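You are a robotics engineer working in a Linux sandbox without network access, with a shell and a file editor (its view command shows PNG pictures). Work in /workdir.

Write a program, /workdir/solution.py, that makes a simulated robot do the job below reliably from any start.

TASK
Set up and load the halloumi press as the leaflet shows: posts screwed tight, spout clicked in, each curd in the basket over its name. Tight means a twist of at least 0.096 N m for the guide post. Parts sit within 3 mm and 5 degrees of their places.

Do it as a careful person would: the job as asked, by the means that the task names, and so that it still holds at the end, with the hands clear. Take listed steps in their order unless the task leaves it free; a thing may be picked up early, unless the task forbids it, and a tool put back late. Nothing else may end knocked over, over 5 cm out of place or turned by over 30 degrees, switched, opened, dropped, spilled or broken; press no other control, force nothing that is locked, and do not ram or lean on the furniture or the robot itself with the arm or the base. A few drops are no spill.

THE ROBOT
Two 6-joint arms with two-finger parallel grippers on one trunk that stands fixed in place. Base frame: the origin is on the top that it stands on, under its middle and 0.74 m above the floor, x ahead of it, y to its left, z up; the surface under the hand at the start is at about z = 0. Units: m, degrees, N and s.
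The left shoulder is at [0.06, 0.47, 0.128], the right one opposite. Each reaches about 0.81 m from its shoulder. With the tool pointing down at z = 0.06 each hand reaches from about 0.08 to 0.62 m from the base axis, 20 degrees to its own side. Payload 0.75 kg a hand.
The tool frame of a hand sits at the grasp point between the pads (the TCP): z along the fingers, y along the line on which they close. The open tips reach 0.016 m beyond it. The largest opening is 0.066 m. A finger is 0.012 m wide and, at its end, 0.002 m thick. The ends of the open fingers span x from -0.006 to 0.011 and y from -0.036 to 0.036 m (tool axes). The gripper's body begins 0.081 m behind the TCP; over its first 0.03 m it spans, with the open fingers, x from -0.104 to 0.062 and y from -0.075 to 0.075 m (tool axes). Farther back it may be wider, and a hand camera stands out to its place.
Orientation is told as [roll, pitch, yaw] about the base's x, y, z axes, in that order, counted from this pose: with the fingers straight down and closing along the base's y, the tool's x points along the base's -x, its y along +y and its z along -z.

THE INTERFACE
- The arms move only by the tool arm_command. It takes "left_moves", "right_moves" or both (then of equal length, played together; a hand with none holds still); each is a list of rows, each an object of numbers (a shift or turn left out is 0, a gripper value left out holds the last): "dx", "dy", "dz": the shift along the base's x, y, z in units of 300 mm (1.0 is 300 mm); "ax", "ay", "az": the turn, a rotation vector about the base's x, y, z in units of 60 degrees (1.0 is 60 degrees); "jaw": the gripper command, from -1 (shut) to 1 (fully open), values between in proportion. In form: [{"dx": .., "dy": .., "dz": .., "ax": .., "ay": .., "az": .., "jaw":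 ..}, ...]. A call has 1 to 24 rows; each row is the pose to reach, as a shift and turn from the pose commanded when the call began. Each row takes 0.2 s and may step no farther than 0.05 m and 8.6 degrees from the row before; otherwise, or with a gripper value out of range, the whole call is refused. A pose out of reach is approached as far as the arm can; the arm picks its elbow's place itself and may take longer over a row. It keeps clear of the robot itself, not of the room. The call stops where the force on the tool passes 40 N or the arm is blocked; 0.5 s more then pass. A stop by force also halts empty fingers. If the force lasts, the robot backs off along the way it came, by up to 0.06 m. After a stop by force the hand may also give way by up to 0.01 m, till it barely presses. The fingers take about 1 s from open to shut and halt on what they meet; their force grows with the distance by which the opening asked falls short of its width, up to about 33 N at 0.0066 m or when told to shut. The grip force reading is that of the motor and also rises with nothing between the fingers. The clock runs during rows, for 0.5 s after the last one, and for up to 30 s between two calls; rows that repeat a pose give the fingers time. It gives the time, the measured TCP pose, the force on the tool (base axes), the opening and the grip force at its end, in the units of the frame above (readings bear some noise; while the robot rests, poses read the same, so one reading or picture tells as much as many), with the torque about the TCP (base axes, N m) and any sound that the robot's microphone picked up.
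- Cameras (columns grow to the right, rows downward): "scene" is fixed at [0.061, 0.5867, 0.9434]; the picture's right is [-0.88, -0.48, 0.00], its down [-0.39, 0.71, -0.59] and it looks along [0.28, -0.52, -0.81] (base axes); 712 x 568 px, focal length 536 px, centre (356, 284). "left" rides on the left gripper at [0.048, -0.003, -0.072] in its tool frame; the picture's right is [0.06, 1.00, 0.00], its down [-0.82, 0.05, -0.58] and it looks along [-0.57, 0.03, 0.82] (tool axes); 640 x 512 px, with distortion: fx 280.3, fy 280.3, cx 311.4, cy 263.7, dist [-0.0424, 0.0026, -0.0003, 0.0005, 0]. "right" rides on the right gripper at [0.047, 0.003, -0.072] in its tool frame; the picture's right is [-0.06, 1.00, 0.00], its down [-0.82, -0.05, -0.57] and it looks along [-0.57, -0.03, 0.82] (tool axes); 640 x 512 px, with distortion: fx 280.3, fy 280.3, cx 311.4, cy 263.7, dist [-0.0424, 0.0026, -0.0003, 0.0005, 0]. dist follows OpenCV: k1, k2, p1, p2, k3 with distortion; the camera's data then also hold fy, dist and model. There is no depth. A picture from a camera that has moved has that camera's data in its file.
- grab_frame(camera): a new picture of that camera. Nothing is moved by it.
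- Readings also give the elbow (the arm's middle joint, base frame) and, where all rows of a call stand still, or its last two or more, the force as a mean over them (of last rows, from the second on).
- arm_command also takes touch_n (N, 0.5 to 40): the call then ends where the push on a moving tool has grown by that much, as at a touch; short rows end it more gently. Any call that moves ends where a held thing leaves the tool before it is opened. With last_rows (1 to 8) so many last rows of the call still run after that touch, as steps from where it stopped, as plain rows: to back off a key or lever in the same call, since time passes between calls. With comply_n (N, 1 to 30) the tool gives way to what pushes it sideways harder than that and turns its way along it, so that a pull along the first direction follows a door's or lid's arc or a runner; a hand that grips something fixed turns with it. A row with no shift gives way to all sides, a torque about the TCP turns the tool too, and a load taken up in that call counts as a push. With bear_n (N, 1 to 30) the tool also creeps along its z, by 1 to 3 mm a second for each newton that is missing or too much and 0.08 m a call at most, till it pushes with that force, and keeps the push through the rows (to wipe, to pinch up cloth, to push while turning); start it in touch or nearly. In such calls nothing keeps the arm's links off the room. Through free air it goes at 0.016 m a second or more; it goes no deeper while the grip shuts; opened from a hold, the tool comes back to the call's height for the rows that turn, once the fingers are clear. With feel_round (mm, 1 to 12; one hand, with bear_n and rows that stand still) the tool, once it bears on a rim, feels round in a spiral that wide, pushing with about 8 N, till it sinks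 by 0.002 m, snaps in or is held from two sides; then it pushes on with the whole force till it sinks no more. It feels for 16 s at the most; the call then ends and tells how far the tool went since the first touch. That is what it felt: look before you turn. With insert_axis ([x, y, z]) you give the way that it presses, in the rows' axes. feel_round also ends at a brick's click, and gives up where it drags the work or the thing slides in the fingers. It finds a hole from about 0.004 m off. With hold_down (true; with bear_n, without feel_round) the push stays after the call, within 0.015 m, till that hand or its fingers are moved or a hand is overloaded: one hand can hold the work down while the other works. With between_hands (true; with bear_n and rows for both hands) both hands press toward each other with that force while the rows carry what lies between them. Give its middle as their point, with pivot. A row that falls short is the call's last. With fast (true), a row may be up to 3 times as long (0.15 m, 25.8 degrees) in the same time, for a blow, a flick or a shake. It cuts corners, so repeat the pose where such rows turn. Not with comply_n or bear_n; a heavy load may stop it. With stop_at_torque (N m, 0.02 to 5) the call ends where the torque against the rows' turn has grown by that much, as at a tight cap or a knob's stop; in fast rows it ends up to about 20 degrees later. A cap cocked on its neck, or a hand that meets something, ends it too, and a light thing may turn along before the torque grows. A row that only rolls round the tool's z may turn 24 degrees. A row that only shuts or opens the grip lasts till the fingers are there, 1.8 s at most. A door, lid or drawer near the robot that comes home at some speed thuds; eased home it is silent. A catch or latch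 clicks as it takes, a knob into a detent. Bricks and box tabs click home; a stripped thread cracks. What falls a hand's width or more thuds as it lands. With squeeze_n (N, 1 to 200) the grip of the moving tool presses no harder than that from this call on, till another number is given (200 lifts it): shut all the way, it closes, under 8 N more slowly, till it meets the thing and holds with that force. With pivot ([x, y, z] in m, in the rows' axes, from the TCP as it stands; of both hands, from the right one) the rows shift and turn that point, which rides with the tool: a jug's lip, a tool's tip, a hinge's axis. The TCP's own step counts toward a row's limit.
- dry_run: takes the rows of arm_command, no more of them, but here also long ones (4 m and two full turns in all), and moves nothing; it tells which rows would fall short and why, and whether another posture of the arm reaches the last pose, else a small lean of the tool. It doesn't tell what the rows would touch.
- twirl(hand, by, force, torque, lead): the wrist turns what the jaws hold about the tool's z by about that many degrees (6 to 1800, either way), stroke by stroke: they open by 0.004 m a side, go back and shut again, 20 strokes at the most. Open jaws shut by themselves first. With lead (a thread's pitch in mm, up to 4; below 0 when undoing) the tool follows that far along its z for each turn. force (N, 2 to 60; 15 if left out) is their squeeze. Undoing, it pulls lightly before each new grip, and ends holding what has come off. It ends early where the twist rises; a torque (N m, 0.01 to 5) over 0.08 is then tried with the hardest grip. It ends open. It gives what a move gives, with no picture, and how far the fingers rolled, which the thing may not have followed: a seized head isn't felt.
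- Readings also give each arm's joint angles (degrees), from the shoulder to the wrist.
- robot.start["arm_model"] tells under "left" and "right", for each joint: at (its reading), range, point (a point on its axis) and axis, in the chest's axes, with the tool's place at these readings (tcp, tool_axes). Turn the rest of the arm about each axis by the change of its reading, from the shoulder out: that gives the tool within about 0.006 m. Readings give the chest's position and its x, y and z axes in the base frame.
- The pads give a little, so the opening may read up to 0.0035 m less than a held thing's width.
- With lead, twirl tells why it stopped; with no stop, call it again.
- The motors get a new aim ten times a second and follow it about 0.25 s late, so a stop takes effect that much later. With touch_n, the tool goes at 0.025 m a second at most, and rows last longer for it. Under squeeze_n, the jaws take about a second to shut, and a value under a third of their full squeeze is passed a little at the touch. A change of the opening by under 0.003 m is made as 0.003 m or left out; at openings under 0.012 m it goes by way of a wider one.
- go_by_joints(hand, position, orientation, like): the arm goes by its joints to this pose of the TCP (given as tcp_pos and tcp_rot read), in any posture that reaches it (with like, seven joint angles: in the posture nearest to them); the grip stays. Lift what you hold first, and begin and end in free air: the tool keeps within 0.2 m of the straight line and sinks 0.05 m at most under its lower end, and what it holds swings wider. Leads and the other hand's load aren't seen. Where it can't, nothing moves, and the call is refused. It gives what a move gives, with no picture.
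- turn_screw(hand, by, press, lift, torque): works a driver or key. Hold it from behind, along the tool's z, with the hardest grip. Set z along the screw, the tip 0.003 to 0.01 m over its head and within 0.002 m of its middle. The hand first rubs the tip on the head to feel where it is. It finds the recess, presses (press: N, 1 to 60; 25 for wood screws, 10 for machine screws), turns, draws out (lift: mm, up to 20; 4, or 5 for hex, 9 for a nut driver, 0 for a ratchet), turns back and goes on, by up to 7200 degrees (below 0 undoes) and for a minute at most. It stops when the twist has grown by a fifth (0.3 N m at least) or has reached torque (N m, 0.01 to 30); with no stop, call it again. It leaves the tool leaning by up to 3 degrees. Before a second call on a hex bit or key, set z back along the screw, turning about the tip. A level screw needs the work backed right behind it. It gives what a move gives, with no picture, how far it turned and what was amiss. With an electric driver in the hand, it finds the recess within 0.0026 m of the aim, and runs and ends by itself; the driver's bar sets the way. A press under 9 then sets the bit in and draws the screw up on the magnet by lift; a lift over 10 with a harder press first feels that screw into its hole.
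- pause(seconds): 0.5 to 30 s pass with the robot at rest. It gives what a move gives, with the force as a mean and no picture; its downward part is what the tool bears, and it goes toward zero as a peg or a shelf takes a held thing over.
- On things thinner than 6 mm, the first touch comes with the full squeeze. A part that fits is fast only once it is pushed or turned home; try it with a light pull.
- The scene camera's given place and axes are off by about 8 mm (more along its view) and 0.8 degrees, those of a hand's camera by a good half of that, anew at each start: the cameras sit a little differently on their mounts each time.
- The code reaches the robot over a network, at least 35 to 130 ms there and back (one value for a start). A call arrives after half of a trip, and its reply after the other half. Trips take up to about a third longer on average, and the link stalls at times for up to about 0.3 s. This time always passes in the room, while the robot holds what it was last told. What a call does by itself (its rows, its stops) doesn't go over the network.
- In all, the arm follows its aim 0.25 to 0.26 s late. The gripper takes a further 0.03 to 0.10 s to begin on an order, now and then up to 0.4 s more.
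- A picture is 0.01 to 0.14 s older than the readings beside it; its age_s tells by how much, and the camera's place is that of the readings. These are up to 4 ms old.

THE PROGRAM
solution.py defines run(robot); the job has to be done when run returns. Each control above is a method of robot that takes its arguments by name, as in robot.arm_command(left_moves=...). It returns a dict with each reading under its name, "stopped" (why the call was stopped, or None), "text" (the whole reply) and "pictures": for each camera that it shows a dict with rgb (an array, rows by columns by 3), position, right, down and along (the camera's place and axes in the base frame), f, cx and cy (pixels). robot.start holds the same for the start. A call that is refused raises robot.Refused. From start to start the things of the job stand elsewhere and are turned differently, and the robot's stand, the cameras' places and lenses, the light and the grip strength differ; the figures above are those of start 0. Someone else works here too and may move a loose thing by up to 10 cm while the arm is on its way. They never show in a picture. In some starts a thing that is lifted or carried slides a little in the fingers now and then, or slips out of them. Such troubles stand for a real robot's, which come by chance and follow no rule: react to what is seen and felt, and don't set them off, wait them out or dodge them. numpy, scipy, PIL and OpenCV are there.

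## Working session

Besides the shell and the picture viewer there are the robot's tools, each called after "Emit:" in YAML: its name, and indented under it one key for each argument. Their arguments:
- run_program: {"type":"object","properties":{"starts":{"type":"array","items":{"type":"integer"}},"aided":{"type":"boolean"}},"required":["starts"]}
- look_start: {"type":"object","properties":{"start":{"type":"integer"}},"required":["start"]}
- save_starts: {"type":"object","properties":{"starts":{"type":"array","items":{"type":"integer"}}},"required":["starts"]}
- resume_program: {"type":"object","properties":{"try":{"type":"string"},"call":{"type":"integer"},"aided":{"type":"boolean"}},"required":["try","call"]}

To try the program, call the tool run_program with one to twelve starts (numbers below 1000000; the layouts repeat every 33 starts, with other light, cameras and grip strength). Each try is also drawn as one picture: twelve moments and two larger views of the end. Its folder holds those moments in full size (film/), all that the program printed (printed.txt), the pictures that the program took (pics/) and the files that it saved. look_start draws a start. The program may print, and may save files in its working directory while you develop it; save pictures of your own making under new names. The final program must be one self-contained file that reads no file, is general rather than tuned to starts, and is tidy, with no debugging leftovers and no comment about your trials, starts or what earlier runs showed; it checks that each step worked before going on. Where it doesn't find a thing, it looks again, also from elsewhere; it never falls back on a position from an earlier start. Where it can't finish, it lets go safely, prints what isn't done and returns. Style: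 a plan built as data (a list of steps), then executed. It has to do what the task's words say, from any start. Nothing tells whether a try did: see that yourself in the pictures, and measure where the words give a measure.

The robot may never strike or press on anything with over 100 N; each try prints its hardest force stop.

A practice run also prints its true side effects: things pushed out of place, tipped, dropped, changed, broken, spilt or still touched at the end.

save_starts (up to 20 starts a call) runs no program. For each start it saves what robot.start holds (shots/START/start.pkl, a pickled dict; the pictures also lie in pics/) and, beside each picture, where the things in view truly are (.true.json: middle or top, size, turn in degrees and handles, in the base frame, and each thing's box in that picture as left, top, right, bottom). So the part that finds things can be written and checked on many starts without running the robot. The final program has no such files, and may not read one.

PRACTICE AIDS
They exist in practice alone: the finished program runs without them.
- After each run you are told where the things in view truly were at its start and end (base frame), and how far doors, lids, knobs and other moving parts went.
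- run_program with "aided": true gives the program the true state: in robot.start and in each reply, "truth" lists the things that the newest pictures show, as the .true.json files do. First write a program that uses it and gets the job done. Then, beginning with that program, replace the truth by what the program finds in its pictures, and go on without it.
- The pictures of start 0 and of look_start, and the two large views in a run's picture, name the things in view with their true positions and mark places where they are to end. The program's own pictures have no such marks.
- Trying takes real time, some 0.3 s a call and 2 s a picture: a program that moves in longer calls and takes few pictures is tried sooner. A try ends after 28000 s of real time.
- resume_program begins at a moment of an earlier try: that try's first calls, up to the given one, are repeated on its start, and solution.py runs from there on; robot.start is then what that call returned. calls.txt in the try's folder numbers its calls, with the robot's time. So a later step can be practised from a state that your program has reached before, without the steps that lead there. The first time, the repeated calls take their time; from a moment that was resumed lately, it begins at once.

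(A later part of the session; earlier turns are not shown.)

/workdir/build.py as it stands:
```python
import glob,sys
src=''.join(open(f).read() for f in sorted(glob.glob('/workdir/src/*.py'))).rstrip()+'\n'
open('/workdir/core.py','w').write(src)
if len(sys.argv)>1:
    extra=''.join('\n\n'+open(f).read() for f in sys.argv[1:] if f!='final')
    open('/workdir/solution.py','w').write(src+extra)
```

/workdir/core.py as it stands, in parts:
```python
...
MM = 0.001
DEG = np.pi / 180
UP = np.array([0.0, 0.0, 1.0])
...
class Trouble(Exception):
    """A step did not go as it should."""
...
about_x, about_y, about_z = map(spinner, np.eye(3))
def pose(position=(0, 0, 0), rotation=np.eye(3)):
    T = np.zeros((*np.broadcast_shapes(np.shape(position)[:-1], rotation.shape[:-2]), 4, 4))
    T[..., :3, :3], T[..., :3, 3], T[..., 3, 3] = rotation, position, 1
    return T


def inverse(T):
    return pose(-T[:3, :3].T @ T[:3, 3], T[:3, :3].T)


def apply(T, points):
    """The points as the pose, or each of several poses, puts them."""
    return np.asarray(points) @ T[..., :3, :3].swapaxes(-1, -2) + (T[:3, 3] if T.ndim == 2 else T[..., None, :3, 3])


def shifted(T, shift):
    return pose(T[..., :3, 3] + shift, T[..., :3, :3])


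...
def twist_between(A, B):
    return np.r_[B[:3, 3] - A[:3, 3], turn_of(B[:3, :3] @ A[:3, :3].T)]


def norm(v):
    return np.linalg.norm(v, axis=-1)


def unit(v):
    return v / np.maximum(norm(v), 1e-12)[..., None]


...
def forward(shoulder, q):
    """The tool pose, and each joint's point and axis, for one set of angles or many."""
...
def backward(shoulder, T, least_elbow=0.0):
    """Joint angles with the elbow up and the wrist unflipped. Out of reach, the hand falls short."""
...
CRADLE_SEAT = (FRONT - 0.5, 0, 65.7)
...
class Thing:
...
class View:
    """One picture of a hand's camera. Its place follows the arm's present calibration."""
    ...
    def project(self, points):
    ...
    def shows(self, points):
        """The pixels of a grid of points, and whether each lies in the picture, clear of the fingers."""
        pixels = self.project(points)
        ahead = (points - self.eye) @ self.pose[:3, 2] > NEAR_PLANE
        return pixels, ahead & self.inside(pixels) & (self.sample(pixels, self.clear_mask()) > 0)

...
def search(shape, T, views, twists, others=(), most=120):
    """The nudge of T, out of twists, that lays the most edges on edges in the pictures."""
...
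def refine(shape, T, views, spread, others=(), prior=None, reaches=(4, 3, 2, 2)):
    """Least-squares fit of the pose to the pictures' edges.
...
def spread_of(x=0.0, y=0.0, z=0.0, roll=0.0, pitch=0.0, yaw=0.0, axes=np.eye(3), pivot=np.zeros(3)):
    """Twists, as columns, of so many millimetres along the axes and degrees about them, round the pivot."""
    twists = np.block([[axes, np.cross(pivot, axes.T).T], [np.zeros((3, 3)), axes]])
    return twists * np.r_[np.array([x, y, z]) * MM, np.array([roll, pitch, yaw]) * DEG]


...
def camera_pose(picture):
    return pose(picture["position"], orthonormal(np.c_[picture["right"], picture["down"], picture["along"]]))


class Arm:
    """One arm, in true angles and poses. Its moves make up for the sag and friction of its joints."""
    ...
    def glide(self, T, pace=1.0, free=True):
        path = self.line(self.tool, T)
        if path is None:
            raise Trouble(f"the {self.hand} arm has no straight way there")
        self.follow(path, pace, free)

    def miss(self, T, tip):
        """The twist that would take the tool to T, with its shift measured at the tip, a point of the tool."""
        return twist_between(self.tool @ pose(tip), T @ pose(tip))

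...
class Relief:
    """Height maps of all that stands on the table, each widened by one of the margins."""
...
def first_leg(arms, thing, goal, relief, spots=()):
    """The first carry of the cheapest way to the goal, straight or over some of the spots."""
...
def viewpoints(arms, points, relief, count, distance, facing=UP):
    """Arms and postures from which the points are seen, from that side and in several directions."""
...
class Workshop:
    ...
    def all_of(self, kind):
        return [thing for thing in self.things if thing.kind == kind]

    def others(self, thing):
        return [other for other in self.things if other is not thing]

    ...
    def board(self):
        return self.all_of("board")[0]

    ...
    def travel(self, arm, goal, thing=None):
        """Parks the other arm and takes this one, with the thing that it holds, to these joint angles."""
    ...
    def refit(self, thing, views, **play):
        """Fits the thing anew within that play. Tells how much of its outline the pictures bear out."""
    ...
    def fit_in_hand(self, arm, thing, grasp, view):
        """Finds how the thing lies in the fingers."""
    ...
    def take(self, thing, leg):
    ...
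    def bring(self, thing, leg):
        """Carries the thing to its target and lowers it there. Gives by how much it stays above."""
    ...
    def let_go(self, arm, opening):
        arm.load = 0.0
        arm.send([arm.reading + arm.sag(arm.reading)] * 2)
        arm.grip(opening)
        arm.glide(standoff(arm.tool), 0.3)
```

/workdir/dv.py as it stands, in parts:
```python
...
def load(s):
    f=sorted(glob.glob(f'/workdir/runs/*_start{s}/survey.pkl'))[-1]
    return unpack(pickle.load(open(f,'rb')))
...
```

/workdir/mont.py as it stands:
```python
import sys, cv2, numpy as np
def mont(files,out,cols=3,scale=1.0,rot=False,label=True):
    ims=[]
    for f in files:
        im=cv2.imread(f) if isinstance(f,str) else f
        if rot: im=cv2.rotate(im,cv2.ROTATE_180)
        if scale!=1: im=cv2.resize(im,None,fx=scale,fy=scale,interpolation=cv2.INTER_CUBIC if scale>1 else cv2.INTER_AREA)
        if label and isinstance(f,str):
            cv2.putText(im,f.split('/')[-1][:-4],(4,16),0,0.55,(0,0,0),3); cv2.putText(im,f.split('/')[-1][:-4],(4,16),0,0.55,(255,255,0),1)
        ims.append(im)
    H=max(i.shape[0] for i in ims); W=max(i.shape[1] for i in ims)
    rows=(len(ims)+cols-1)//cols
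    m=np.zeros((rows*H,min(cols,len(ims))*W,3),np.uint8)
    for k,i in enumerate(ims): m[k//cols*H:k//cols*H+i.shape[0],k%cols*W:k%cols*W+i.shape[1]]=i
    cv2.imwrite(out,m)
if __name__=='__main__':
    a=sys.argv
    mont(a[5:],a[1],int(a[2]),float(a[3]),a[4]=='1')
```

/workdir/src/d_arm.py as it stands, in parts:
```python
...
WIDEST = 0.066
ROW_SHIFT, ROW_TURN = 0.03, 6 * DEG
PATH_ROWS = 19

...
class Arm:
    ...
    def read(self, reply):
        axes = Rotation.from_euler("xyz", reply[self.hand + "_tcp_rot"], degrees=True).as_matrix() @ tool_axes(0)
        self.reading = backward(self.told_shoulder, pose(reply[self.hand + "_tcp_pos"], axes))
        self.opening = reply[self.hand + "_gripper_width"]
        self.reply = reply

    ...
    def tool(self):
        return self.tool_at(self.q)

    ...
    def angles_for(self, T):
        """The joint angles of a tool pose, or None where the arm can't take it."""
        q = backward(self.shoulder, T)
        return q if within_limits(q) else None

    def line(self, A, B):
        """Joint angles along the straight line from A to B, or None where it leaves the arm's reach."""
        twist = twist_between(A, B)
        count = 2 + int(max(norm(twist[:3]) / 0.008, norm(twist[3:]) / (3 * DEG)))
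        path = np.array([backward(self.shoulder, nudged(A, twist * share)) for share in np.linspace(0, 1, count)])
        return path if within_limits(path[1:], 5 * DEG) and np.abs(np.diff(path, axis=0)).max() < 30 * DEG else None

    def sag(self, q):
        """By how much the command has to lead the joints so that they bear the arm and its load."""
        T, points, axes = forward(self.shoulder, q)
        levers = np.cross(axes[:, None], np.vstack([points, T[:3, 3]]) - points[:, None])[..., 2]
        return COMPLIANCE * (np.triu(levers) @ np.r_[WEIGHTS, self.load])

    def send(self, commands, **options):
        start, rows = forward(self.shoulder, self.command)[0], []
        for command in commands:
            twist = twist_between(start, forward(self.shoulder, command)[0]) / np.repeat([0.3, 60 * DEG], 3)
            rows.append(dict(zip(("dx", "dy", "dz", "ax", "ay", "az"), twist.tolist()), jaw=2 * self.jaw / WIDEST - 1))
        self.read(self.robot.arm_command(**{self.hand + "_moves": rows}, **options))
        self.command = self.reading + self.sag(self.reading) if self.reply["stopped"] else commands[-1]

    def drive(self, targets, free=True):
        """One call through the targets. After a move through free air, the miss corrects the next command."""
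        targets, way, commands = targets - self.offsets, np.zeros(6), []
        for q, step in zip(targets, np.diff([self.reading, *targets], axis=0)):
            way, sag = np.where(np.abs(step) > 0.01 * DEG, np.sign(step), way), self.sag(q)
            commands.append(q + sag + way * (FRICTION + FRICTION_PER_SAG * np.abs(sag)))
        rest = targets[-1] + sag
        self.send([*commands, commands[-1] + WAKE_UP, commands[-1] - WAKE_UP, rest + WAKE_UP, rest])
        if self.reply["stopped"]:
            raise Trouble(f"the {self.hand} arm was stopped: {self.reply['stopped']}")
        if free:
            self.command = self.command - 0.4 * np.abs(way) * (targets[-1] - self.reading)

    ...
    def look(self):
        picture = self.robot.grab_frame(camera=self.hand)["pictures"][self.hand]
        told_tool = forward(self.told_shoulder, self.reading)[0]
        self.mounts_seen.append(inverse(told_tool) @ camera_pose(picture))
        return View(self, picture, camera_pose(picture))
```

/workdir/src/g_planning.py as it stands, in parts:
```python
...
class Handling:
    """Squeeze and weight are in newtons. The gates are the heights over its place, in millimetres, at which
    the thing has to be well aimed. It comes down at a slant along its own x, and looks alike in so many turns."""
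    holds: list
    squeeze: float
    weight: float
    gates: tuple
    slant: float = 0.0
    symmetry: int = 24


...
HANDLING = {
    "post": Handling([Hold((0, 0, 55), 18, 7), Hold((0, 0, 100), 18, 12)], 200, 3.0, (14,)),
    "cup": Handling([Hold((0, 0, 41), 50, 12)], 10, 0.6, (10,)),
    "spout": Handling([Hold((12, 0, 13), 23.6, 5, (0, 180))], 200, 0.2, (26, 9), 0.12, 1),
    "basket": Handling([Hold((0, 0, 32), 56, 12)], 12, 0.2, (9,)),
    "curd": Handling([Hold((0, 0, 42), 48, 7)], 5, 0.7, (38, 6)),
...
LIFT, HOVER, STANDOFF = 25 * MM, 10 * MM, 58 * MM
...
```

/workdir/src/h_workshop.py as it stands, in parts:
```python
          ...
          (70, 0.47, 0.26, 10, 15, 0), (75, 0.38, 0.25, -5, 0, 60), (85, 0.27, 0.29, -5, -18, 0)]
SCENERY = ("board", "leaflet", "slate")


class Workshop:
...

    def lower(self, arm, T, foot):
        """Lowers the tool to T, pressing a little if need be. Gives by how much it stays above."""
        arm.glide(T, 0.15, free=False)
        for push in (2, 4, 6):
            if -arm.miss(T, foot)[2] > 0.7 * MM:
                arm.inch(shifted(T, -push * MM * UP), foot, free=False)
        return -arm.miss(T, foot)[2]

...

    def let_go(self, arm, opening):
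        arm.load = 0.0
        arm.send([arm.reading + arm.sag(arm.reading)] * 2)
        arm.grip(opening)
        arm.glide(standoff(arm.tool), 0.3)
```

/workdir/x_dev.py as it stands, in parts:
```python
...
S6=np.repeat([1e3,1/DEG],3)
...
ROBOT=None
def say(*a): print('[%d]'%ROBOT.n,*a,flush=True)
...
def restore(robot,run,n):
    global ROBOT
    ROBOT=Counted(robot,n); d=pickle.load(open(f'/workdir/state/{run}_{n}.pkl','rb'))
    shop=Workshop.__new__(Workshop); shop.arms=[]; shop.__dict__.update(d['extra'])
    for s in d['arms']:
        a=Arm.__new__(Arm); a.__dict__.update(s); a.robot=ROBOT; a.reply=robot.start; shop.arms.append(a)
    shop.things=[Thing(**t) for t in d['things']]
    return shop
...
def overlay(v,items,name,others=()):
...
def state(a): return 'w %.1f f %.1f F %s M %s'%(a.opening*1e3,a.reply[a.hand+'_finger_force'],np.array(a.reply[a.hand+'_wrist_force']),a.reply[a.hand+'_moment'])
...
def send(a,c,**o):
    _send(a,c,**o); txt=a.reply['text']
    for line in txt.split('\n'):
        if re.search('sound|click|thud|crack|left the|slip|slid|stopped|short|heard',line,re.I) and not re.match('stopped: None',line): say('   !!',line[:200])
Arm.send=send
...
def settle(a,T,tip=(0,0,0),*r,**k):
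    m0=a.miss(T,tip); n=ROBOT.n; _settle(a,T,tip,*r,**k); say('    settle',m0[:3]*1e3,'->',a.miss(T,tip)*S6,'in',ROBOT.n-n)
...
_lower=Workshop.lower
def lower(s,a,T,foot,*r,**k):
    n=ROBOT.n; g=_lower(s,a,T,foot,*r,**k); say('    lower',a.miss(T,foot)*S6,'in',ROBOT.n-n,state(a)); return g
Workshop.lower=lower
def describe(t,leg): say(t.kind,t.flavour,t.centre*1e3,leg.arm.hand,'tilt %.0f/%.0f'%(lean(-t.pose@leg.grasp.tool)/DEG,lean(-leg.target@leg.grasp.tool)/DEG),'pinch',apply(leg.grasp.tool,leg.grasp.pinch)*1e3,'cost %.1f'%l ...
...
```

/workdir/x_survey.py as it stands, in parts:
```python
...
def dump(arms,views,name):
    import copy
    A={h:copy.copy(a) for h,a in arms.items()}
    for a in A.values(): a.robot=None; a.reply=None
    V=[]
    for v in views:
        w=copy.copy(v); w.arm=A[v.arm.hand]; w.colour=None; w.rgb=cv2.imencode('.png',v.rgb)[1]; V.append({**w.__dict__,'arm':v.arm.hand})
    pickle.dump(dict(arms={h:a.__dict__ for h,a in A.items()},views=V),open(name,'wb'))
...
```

Emit:
resume_program:
  try: "016_start0"
  call: 98
  aided: true

```text
start 0: the program ran to its end; ended at 277 s after 13 calls; force stops 0; side effects: none; picture: runs/018_start0/film.png
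truly, at the start (base frame, m): draining board middle [0.38, -0.047, 0.048], turned -90.0 degrees; whey cup middle [0.281, -0.529, 0.023], turned 87.0 degrees; rush basket middle [0.28, 0.264, 0.018], turned 64.0 degrees; plain curd middle [0.272, -0.384, 0.022], turned 71.0 degrees; curd follower middle [0.547, 0.263, 0.015], turned 32.0 degrees; rush basket middle [0.165, 0.239, 0.018], turned 116.0 degrees; mint curd middle [0.156, -0.302, 0.022], turned -140.0 degrees; curd follower middle [0.433, 0.327, 0.015], turned -145.0 degrees; rush basket middle [0.187, 0.356, 0.018], turned -160.0 degrees; plain curd middle [0.711, -0.398, 0.022], turned -105.0 degrees; curd follower middle [0.644, 0.276, 0.015], turned -104.0 degrees; rush basket middle [0.43, 0.202, 0.018], turned 147.0 degrees; chilli curd middle [0.462, -0.403, 0.022], turned -178.0 degrees; curd follower middle [0.567, 0.356, 0.015], turned -12.0 degrees; press beam middle [0.238, -0.02, 0.028], turned -92.0 degrees; press weight middle [0.46, -0.502, 0.015], turned 145.0 degrees
truly, at the end (base frame, m): draining board middle [0.38, -0.047, 0.048], turned -90.0 degrees; whey cup middle [0.315, -0.047, 0.031], turned -166.0 degrees; rush basket middle [0.28, 0.264, 0.018], turned 64.0 degrees; plain curd middle [0.272, -0.384, 0.022], turned 71.0 degrees; curd follower middle [0.547, 0.263, 0.015], turned 32.0 degrees; rush basket middle [0.165, 0.239, 0.018], turned 116.0 degrees; mint curd middle [0.156, -0.302, 0.022], turned -140.0 degrees; curd follower middle [0.433, 0.327, 0.015], turned -145.0 degrees; rush basket middle [0.187, 0.356, 0.018], turned -160.0 degrees; plain curd middle [0.711, -0.398, 0.022], turned -105.0 degrees; curd follower middle [0.644, 0.276, 0.015], turned -104.0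 degrees; rush basket middle [0.43, 0.202, 0.018], turned 147.0 degrees; chilli curd middle [0.462, -0.403, 0.022], turned -178.0 degrees; curd follower middle [0.567, 0.356, 0.015], turned -12.0 degrees; press beam middle [0.238, -0.02, 0.028], turned -92.0 degrees; press weight middle [0.46, -0.502, 0.015], turned 145.0 degrees
[99]     TRUTH {'name': 'draining board', 'centre': [0.38, -0.047, 0.048], 'size': [0.36, 0.199, 0.096], 'yaw': -90.0, 'tilt': 0, 'foot_top_z': [0.0, 0.096]}
[99] mine [351.2 -46.7  76.7] [386.7 -46.8  47.8]
[103]     TRUTH {'name': 'draining board', 'centre': [0.38, -0.047, 0.048], 'size': [0.36, 0.199, 0.096], 'yaw': -90.0, 'tilt': 0, 'foot_top_z': [0.0, 0.096]}
[111]     refit spout found 0.21 moved [ 2.7 -3.4  2.4 -2.   1.7  0. ]
```

```bash
cd /workdir/runs/018_start0 && ls ov pics | tr '\n' ' '; python3 ../../mont.py ../../v/m.png 2 1.3 1 pics/*.png; cat pics/*.true.json | head -c 600
```

```text
ov: 0111_spout_refit.jpg s0.jpg s1.jpg  pics: 127_right.json 127_right.png 131_right.json 131_right.png 137_left.json 137_left.png 141_left.json 141_left.png cat: 'pics/*.true.json': No such file or directory
```

View /workdir/v/m.png

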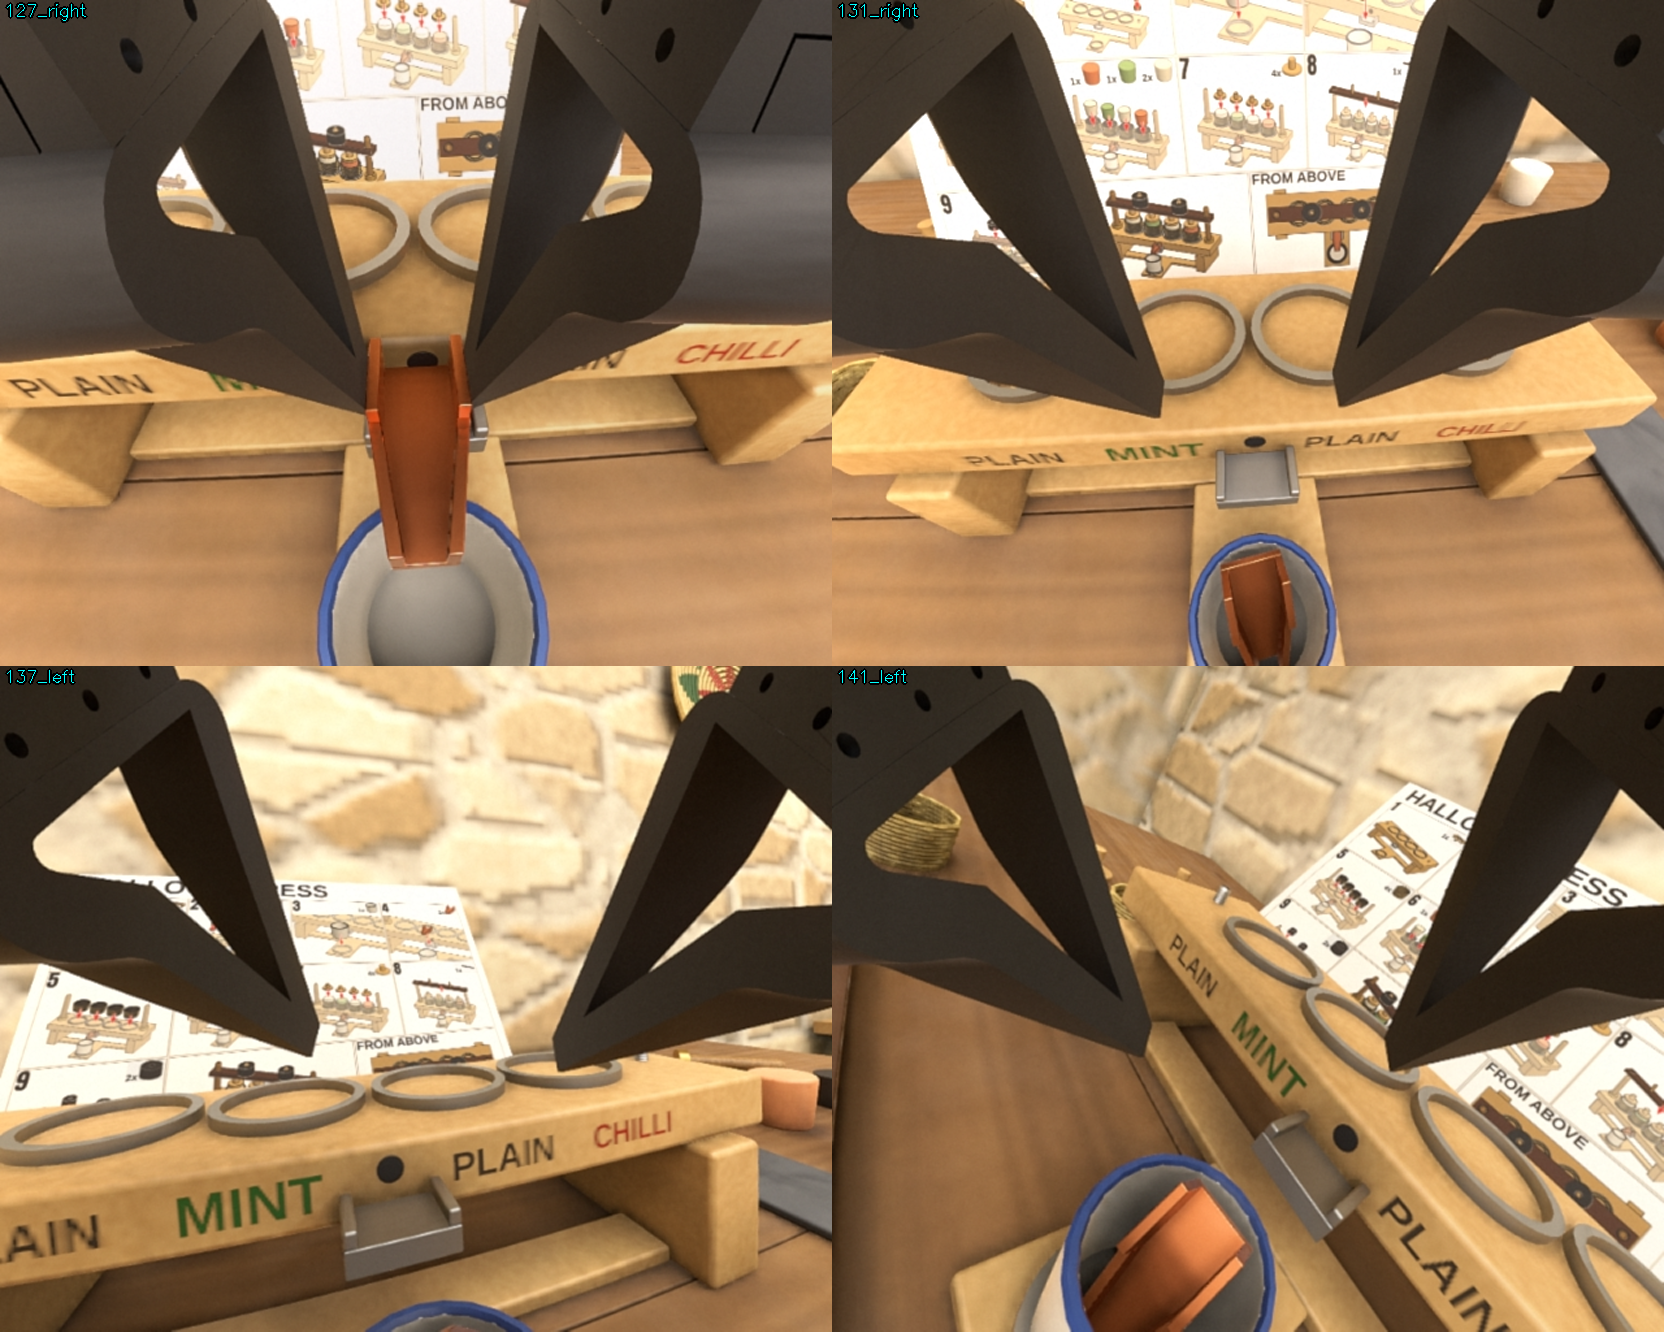

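```bash
cd /workdir && python3 - <<'E'
s=open('x_dev.py').read()
s=s.replace("a.reply=robot.start; shop.arms.append(a)","a.read(robot.start); shop.arms.append(a)")
s=s.replace("""if re.search('sound|click|thud|crack|left the|slip|slid|stopped|short|heard',line,re.I) and not re.match('stopped: None',line):""","""if line.strip() and not re.match('time:|(left|right)(_| joints allow)|chest ',line):""")
open('x_dev.py','w').write(s)
s=open('src/d_arm.py').read()
old=s[s.index("    def send(self"):s.index("    def drive(")]
new='''    def send(self, commands, **options):
        start, rows = forward(self.shoulder, self.command)[0], []
        jump = twist_between(start, forward(self.shoulder, commands[0])[0])
        lead_in = np.linspace(self.command, commands[0], 2 + int(norm(jump[:3]) / 0.04 + norm(jump[3:]) / (8 * DEG)))
        for command in [*lead_in[1:], *commands[1:]]:
            twist = twist_between(start, forward(self.shoulder, command)[0]) / np.repeat([0.3, 60 * DEG], 3)
            rows.append(dict(zip(("dx", "dy", "dz", "ax", "ay", "az"), twist.tolist()), jaw=2 * self.jaw / WIDEST - 1))
        self.read(self.robot.arm_command(**{self.hand + "_moves": rows}, **options))
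        self.command = self.reading + self.sag(self.reading) if self.reply["stopped"] else commands[-1]

'''
s=s.replace(old,new).replace("PATH_ROWS = 19","PATH_ROWS = 18")
open('src/d_arm.py','w').write(s)
E
cat > x_e1.py <<'E'
def run(robot):
    shop=restore(robot,'015_start0',75); t=shop.all_of('spout')[0]
    goal=shop.board.pose@pose(np.array(CRADLE_SEAT)*MM,about_z(np.pi))
    leg=first_leg(shop.arms,t,goal,Relief(shop.others(t))); a=leg.arm
    shop.take(t,leg); gap=shop.bring(t,leg); say('gap',gap*1e3); T=a.tool
    for F in (10,20,30,35,40,45):
        a.load=-F
        a.drive(np.array([a.angles_for(T)]),False)
        say('    push',F,twist_between(T,a.tool)*S6,state(a))
    held=inverse(T)@t.pose
    t.pose=a.tool@held; shop.fit_in_hand(a,t,leg.grasp,a.look()); say('rel',twist_between(goal,t.pose)*S6)
    for F in (0,4,8):
        a.load=F
        a.drive(np.array([a.angles_for(T)]),False)
        say('    pull',F,twist_between(T,a.tool)*S6,state(a))
    shop.let_go(a,.045)
    t.pose=goal
    rel=Relief(shop.things); views=[a.look()]
    for f in ([-1,.9,.5],[-1,-.9,.5]):
        for arm,q in viewpoints(shop.arms,(t.centre+[-.01,0,.01])[None],rel,1,.12,unit(np.array(f))):
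            shop.travel(arm,q); views.append(arm.look())
    shop.refit(t,views,x=3,y=3,z=3,roll=4,pitch=4,yaw=4)
    for i,v in enumerate(views): overlay(v,[(t.shape,t.pose)],'s%d'%i,shop.others(t))
    import pickle; pickle.dump([{**v.__dict__,'arm':None,'colour':None} for v in views],open('views.pkl','wb'))
E
python3 build.py x_dev.py x_simple.py x_e1.py
```

```text
(no output)
```

Emit:
resume_program:
  try: "015_start0"
  call: 75

```text
start 0: the program ran to its end; ended at 297 s after 47 calls; force stops 0; side effects: none; picture: runs/019_start0/film.png
truly, at the start (base frame, m): draining board middle [0.38, -0.047, 0.048], turned -90.0 degrees; whey cup middle [0.281, -0.529, 0.023], turned 87.0 degrees; rush basket middle [0.28, 0.264, 0.018], turned 64.0 degrees; plain curd middle [0.272, -0.384, 0.022], turned 71.0 degrees; curd follower middle [0.547, 0.263, 0.015], turned 32.0 degrees; rush basket middle [0.165, 0.239, 0.018], turned 116.0 degrees; mint curd middle [0.156, -0.302, 0.022], turned -140.0 degrees; curd follower middle [0.433, 0.327, 0.015], turned -145.0 degrees; rush basket middle [0.187, 0.356, 0.018], turned -160.0 degrees; plain curd middle [0.711, -0.398, 0.022], turned -105.0 degrees; curd follower middle [0.644, 0.276, 0.015], turned -104.0 degrees; rush basket middle [0.43, 0.202, 0.018], turned 147.0 degrees; chilli curd middle [0.462, -0.403, 0.022], turned -178.0 degrees; curd follower middle [0.567, 0.356, 0.015], turned -12.0 degrees; press beam middle [0.238, -0.02, 0.028], turned -92.0 degrees; press weight middle [0.46, -0.502, 0.015], turned 145.0 degrees
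truly, at the end (base frame, m): draining board middle [0.38, -0.047, 0.048], turned -90.0 degrees; whey cup middle [0.314, -0.047, 0.031], turned -166.0 degrees; rush basket middle [0.28, 0.264, 0.018], turned 64.0 degrees; plain curd middle [0.272, -0.384, 0.022], turned 71.0 degrees; curd follower middle [0.547, 0.263, 0.015], turned 32.0 degrees; rush basket middle [0.165, 0.239, 0.018], turned 116.0 degrees; mint curd middle [0.156, -0.302, 0.022], turned -140.0 degrees; curd follower middle [0.433, 0.327, 0.015], turned -145.0 degrees; rush basket middle [0.187, 0.356, 0.018], turned -160.0 degrees; plain curd middle [0.711, -0.398, 0.022], turned -105.0 degrees; curd follower middle [0.644, 0.276, 0.015], turned -104.0 degrees; rush basket middle [0.43, 0.202, 0.018], turned 147.0 degrees; chilli curd middle [0.462, -0.403, 0.022], turned -178.0 degrees; curd follower middle [0.567, 0.356, 0.015], turned -12.0 degrees; press beam middle [0.238, -0.02, 0.028], turned -92.0 degrees; press weight middle [0.46, -0.502, 0.015], turned 145.0 degrees
[80]     refit spout found 0.79 moved [ 0.2  0.2  0.   0.  -0.   0.2]
[82]     settle [ 0.3 -1.  -0.2] -> [-0.2  0.4 -0.1  0.1  0.  -0. ] in 1
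[84]     settle [0.1 1.1 0.1] -> [ 0.2  0.4 -0.1  0.2 -0.1  0.1] in 1
[85]     grip w 22.9 f 33.3 F [ 0.   2.7 -0.5] M [-0.06, 0.05, 0.01]
[87]     fit_in_hand spout found 0.73 moved [ 0.  -0.3 -0.7  0.1 -1.2 -0.1]
[90]     fit_in_hand spout found 0.76 moved [-0.7  0.4 -0.1 -0.1  1.5 -0.1]
[93]     settle [-0.4 -0.7  0.3] -> [ 0.4  0.1  0.2  0.3 -0.1 -0.1] in 2
[94]     lower [ 1.  -0.8  0.8  0.   0.  -0.3] in 1 w 22.9 f 33.0 F [3.  4.8 0.2] M [-0.09, 0.04, -0.03]
[96]     lower [-0.2 -0.1 -0.7 -0.1  0.1  0.1] in 2 w 22.9 f 32.9 F [-2.3 -3.4 -0.9] M [0.01, -0.05, -0.07]
[96]     settle [-0.2 -0.1 -0.7] -> [-0.2 -0.1 -0.7 -0.1  0.1  0.1] in 0
[100]     lower [ 0.3 -1.6 -6.8 -0.3  0.3 -0.2] in 4 w 22.9 f 32.1 F [ 0.1  3.1 10.9] M [-0.17, 0.29, -0.05]
[100] gap 6.8258350274474076
[101]     push 10 [-0.1  0.   0.   0.  -0.   0.1] w 22.9 f 33.0 F [1.4 2.8 7. ] M [-0.05, 0.0, -0.04]
[102]     push 20 [-0.  -0.1 -0.1 -0.1  0.1 -0.2] w 22.9 f 32.5 F [ 3.1  3.7 13.7] M [0.08, 0.24, -0.07]
[103]     push 30 [ 0.1 -0.3 -0.6 -0.2  0.1 -0. ] w 22.9 f 33.1 F [-3.9 -5.2 15.8] M [0.35, -0.16, -0.03]
[104]     push 35 [ 0.2 -0.7 -1.1  0.1  0.2 -0.2] w 22.9 f 32.8 F [-3.4 -6.1 17.9] M [0.44, -0.09, -0.13]
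[105]     push 40 [ 0.2 -0.8 -2.5 -0.3  0.5 -0.2] w 22.9 f 32.6 F [ 3.   3.3 25.7] M [0.14, 0.13, -0.02]
[106]     push 45 [ 0.1 -0.9 -2.7  0.2  0.1 -0.2] w 22.9 f 32.4 F [-3.1 -5.4 23.5] M [0.37, -0.06, -0.01]
[107]     fit_in_hand spout found 0.65 moved [ 0.   0.1 -2.4 -0.3  2.   0.4]
[107] rel [-0.9  0.7  5.7  0.8  1.8 -0.3]
[108]     pull 0 [ 0.4  0.8 -1.5 -0.  -0.   0.2] w 22.9 f 32.7 F [5.6 8.9 1.3] M [-0.15, 0.06, -0.05]
[109]     pull 4 [ 0.1  0.7  1.5  0.1 -0.2  0.3] w 22.9 f 33.3 F [ 2.3  4.7 -1.2] M [-0.06, 0.09, -0.02]
[110]     pull 8 [ 0.1  0.8  1.6  0.2 -0.3  0. ] w 22.9 f 33.0 F [ 1.   1.  -2.9] M [0.12, 0.0, -0.04]
[122]     refit spout found 0.23 moved [-0.2 -3.2  1.7 -2.5  3.  -2.6]
```

```bash
cd /workdir && cat >> dv.py <<'E'
def state(run,n):
    d=pickle.load(open(f'/workdir/state/{run}_{n}.pkl','rb')); arms=[]
    for s in d['arms']:
        a=Arm.__new__(Arm); a.__dict__.update(s); arms.append(a)
    return arms,[Thing(**t) for t in d['things']]
def pic_view(arms,f,opening=0.066):
    j=json.load(open(f.replace('.png','.json'))); a=arms[0 if 'left' in f.split('/')[-1] else 1]
    j['rgb']=np.ascontiguousarray(cv2.imread(f)[:,:,::-1]); a.opening=opening
    return View(a,j,camera_pose(j))
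E
cat runs/018_start0/pics/137_left.json; ls runs/019_start0/pics; cat > /tmp/t.py <<'E'
import sys; sys.path.insert(0,'/workdir')
from dv import *
arms,things=state('015_start0',75); B=[t for t in things if t.kind=='board'][0]
V=[pic_view(arms,f,.045 if 'right' in f else .066) for f in ['runs/018_start0/pics/131_right.png','runs/018_start0/pics/137_left.png','runs/018_start0/pics/141_left.png']]
c=apply(B.pose,np.array(CRADLE_SEAT)*MM+[-.01,0,0])
for v in V:
    T,f=refine(B.shape,B.pose,[v],spread_of(2,2,2,.3,.3,.5)); print(twist_between(B.pose,T)*np.repeat([1e3,57],3),f)
mont([overlay(v,[(B.shape,B.pose)],scale=5,half=70,centre=v.project(c)) for v in V],'v/m.png',3)
E
python3 /tmp/t.py
```

```text
{"position": [0.2642, -0.0272, 0.1297], "right": [0.2072, 0.9782, 0.0125], "down": [0.0175, -0.0165, 0.9997], "along": [0.9782, -0.207, -0.0206], "f": 280.3, "cx": 311.4, "cy": 263.7, "fy": 280.3, "dist": [-0.0424, 0.0026, -0.0003, 0.0005, 0], "model": "radial", "age_s": 0.074}097_right.json
097_right.png
103_right.json
103_right.png
111_right.json
111_right.png
114_right.json
114_right.png
134_right.json
134_right.png
141_right.json
141_right.png
147_left.json
147_left.png
151_left.json
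151_left.png
[ 0.24 -0.11  0.19  0.02 -0.1   0.01] 0.6695891618728638
[-0.18  0.88  1.01  0.03  0.2   0.07] 0.7498791217803955
[-0.38  0.83  0.55 -0.04  0.07  0.02] 0.7324607968330383
```

View /workdir/v/m.png

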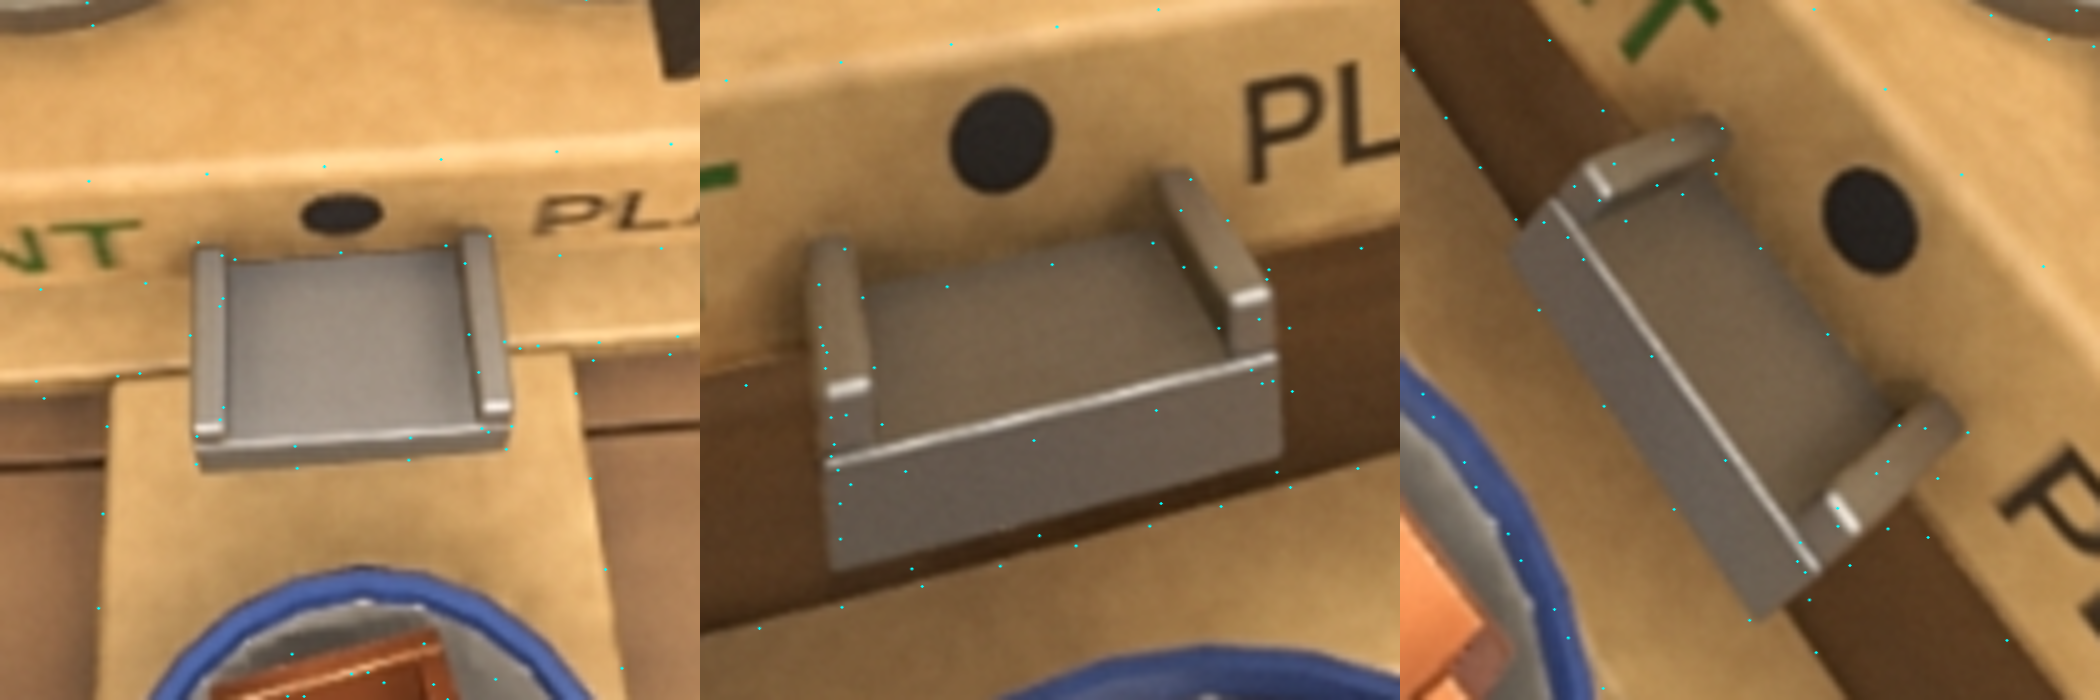

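```bash
cd /workdir && python3 - <<'E'
s=open('src/h_workshop.py').read()
old=s[s.index("    def lower(self"):s.index("    def let_go(")]
new='''    def follow_board(self, view):
        """Corrects the board's pose, and that of all that is on it, by what this picture shows. Gives the shift."""
        board = self.board
        T, found = refine(board.shape, board.pose, [view], spread_of(0.3, 0.3, 0.2, yaw=0.08), self.others(board), board.pose)
        shift = T @ inverse(board.pose) if found > 0.3 else np.eye(4)
        for thing in self.things:
            if thing is board or thing.placed:
                thing.pose = shift @ thing.pose
        return shift

    def lower(self, arm, seat, way, foot, end):
        """Lowers the tool in small steps till it is so far above the seat, or is held up. Gives its height."""
        height = aim = -arm.miss(seat, foot)[2]
        while height > end + 0.7 * MM and height - aim < 4.5 * MM:
            aim = max(aim - 4 * MM, end) if aim > end else aim - 2 * MM
            arm.inch(shifted(seat, aim * way), foot, free=False)
            height = -arm.miss(seat, foot)[2]
        return height

    def bring(self, thing, leg):
        """Carries the thing to its target and lowers it there. Gives by how much it stays above."""
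        arm, handling = leg.arm, HANDLING[thing.kind]
        gates = np.array(handling.gates if leg.final else [5]) * MM
        way = UP + handling.slant * leg.target[:3, 0]
        hover = shifted(leg.target, (gates[0] + HOVER) * way) @ inverse(thing.pose) @ arm.tool
        self.travel(arm, backward(arm.shoulder, hover), thing)
        view = arm.look()
        self.fit_in_hand(arm, thing, leg.grasp, view)
        if leg.final:
            leg.target = self.follow_board(view) @ leg.target
        held = inverse(arm.tool) @ thing.pose
        seat, foot = leg.target @ inverse(held), held[:3, 3]
        arm.glide(shifted(seat, gates[0] * way), 0.3)
        for gate, end in zip(gates, [*gates[1:], 0]):
            for aside in DODGES:
                aim = shifted(seat, leg.target[:3, :3] @ aside)
                arm.settle(shifted(aim, gate * way), foot, 0.6 * MM)
                height = self.lower(arm, aim, way, foot, end)
                if height < end + handling.slack * MM:
                    break
                arm.glide(shifted(seat, gate * way), 0.2)
            else:
                raise Trouble(f"the {thing.kind} doesn't go down into its place")
        thing.pose = arm.tool @ held
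        return height

'''
s=s.replace(old,new).replace('SCENERY = ("board", "leaflet", "slate")\n','SCENERY = ("board", "leaflet", "slate")\nDODGES = np.array([(0, 0, 0), (0, 0, 0), (0, 1, 0), (0, -1, 0), (1.5, 0, 0), (-1.5, 0, 0)]) * MM\n')
open('src/h_workshop.py','w').write(s)
s=open('src/g_planning.py').read()
s=s.replace("    gates: tuple\n","    gates: tuple\n    slack: float = 2.5\n").replace("(26, 9), 0.12, 1)","(26, 10), 4.5, 0.12, 1)")
open('src/g_planning.py','w').write(s)
s=open('x_dev.py').read()
old=s[s.index("def lower(s,a,T"):s.index("Workshop.lower=lower")]
s=s.replace(old,'''def lower(s,a,T,way,foot,end):
    n=ROBOT.n; TRACE.clear(); g=_lower(s,a,T,way,foot,end); say('    lower to %.0f: %.1f'%(end*1e3,g*1e3),'lateral',np.array(TRACE)[:,:2].ravel()*1e3 if TRACE else '','z',np.array(TRACE)[:,2]*1e3 if TRACE else '','rot',a.miss(T,foot)[3:]/DEG,state(a)); return g
TRACE=[]; _inch=Arm.inch
def inch(a,T,tip=(0,0,0),free=True): _inch(a,T,tip,free); TRACE.append(a.miss(T,tip))
Arm.inch=inch
''')
open('x_dev.py','w').write(s)
E
sed -i 's/for F in (10,20,30,35,40,45):/for F in (10,15,20,25,30,35,40,45):/; s/for f in (\[-1,.9,.5\],\[-1,-.9,.5\]):/for f in ([-1,-.9,.5],):/' x_e1.py; python3 build.py x_dev.py x_simple.py x_e1.py
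```

```text
(no output)
```

Emit:
resume_program:
  try: "015_start0"
  call: 75

```text
start 0: the program ran to its end; ended at 307 s after 54 calls; force stops 0; side effects: none; picture: runs/020_start0/film.png
truly, at the start (base frame, m): draining board middle [0.38, -0.047, 0.048], turned -90.0 degrees; whey cup middle [0.281, -0.529, 0.023], turned 87.0 degrees; rush basket middle [0.28, 0.264, 0.018], turned 64.0 degrees; plain curd middle [0.272, -0.384, 0.022], turned 71.0 degrees; curd follower middle [0.547, 0.263, 0.015], turned 32.0 degrees; rush basket middle [0.165, 0.239, 0.018], turned 116.0 degrees; mint curd middle [0.156, -0.302, 0.022], turned -140.0 degrees; curd follower middle [0.433, 0.327, 0.015], turned -145.0 degrees; rush basket middle [0.187, 0.356, 0.018], turned -160.0 degrees; plain curd middle [0.711, -0.398, 0.022], turned -105.0 degrees; curd follower middle [0.644, 0.276, 0.015], turned -104.0 degrees; rush basket middle [0.43, 0.202, 0.018], turned 147.0 degrees; chilli curd middle [0.462, -0.403, 0.022], turned -178.0 degrees; curd follower middle [0.567, 0.356, 0.015], turned -12.0 degrees; press beam middle [0.238, -0.02, 0.028], turned -92.0 degrees; press weight middle [0.46, -0.502, 0.015], turned 145.0 degrees
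truly, at the end (base frame, m): draining board middle [0.38, -0.047, 0.048], turned -89.0 degrees; whey cup middle [0.315, -0.047, 0.031], turned -166.0 degrees; rush basket middle [0.28, 0.264, 0.018], turned 64.0 degrees; plain curd middle [0.272, -0.384, 0.022], turned 71.0 degrees; curd follower middle [0.547, 0.263, 0.015], turned 32.0 degrees; rush basket middle [0.165, 0.239, 0.018], turned 116.0 degrees; mint curd middle [0.156, -0.302, 0.022], turned -140.0 degrees; curd follower middle [0.433, 0.327, 0.015], turned -145.0 degrees; rush basket middle [0.187, 0.356, 0.018], turned -160.0 degrees; plain curd middle [0.711, -0.398, 0.022], turned -105.0 degrees; curd follower middle [0.644, 0.276, 0.015], turned -104.0 degrees; rush basket middle [0.43, 0.202, 0.018], turned 147.0 degrees; chilli curd middle [0.462, -0.403, 0.022], turned -178.0 degrees; curd follower middle [0.567, 0.356, 0.015], turned -12.0 degrees; press beam middle [0.238, -0.02, 0.028], turned -92.0 degrees; press weight middle [0.46, -0.502, 0.015], turned 145.0 degrees
-1. ] -> [ 0.4 -0.7  0.4  0.3 -0.1 -0.3] in 2
[86]     grip w 22.9 f 33.2 F [ 1.4  3.4 -0.1] M [-0.1, 0.08, -0.03]
[88]     fit_in_hand spout found 0.71 moved [-0.6 -0.6  0.4  0.  -1.5 -0.3]
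[91]     fit_in_hand spout found 0.77 moved [ 0.1  0.4 -1.7 -0.   1.7 -0.2]
[91]     follow_board board found 0.77 moved [ 0.1 -0.2  0.   0.   0.   0. ]
[92]     settle [-0.1  0.2 -0.2] -> [-0.1  0.2 -0.2  0.1 -0.1  0.2] in 0
[99]     lower to 10: 9.3 lateral [-0.5 -0.7 -1.3 -0.7 -1.  -0.5 -0.6 -0.  -0.7 -1.1 -0.3 -1.1  0.2 -0.6] z [-1.6 -2.  -0.2 -3.3 -2.8 -3.1 -3.3] rot [ 0.2 -0.2  0.1] w 22.9 f 33.3 F [-0.2 -0.3 -1.7] M [-0.04, -0.03, -0.07]
[100]     settle [-0.3 -0.6  0.7] -> [-0.4 -0.   0.3  0.3 -0.1  0.1] in 1
[102]     lower to 0: 7.1 lateral [ 0.4 -0.5  0.9 -0.1] z [-2.1 -5.5] rot [ 0.5 -0.2 -0. ] w 22.9 f 33.5 F [-3.  -5.2  0. ] M [0.07, -0.07, -0.05]
[103]     settle [-0.5 -0.  -0.2] -> [-0.5 -0.  -0.2  0.1  0.2 -0.1] in 0
[107]     lower to 0: 3.5 lateral [-0.  -0.3  0.3 -0.4  1.  -0.4  1.1 -0.3] z [-3.5 -3.7 -3.5 -5.5] rot [0.4 0.2 0.2] w 22.9 f 32.6 F [-1.9 -2.8  1.6] M [0.12, -0.01, -0.04]
[107] gap 3.512031204329455
[108]     push 10 [-0.2 -0.1 -0.  -0.   0.  -0.1] w 22.9 f 32.8 F [3.9 5.  6.6] M [-0.12, 0.04, -0.03]
[109]     push 15 [-0.1 -0.1 -0.1 -0.   0.  -0. ] w 22.9 f 32.7 F [1.6 3.6 9.2] M [-0.02, 0.13, -0.11]
[110]     push 20 [-0.1 -0.1 -0.1  0.1  0.  -0.1] w 22.9 f 32.7 F [ 4.1  5.  13.5] M [-0.03, 0.08, -0.03]
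[111]     push 25 [-0.2 -0.2 -0.1 -0.1 -0.1  0.2] w 22.9 f 32.9 F [-1.6 -2.2 14. ] M [0.2, -0.07, -0.01]
[112]    !! heard: snap
[112]     push 30 [-0.2 -0.7 -1.3 -0.1  0.2 -0. ] w 22.9 f 33.0 F [ 4.7  5.1 18.6] M [-0.15, 0.22, -0.06]
[113]     push 35 [-0.2 -0.7 -1.3 -0.1  0.2 -0.1] w 22.9 f 33.3 F [-1.8 -2.4 19.9] M [0.13, 0.05, 0.05]
[114]     push 40 [-0.2 -0.7 -1.3 -0.1  0.2 -0.1] w 22.9 f 33.1 F [ 2.9  3.4 25.4] M [-0.08, 0.12, -0.06]
[115]     push 45 [-0.2 -0.8 -1.4 -0.2  0.2 -0.1] w 22.9 f 33.1 F [ 0.4  0.3 26.7] M [0.01, 0.2, -0.04]
[116]     fit_in_hand spout found 0.74 moved [ 0.2  0.3 -0.5  0.2  0.1  0. ]
[116] rel [-1.2 -0.6  2.5 -0.8  0.1 -0.4]
[117]     pull 0 [-0.3 -0.5 -1.6 -0.2  0.2 -0. ] w 22.9 f 33.3 F [ 1.1  2.7 -2.7] M [-0.17, 0.09, -0.04]
[118]     pull 4 [-0.3 -0.5 -1.6 -0.2  0.2 -0.1] w 22.9 f 33.3 F [ 1.6  2.6 -6.3] M [0.0, 0.08, -0.1]
[119]     pull 8 [-0.2 -0.5 -1.4 -0.1  0.1 -0. ] w 22.9 f 33.2 F [ 3.1  4.7 -6.7] M [-0.18, 0.08, -0.05]
[129]     refit spout found 0.66 moved [-1.6  0.1  3.3  1.1 -0.2 -0.1]
```

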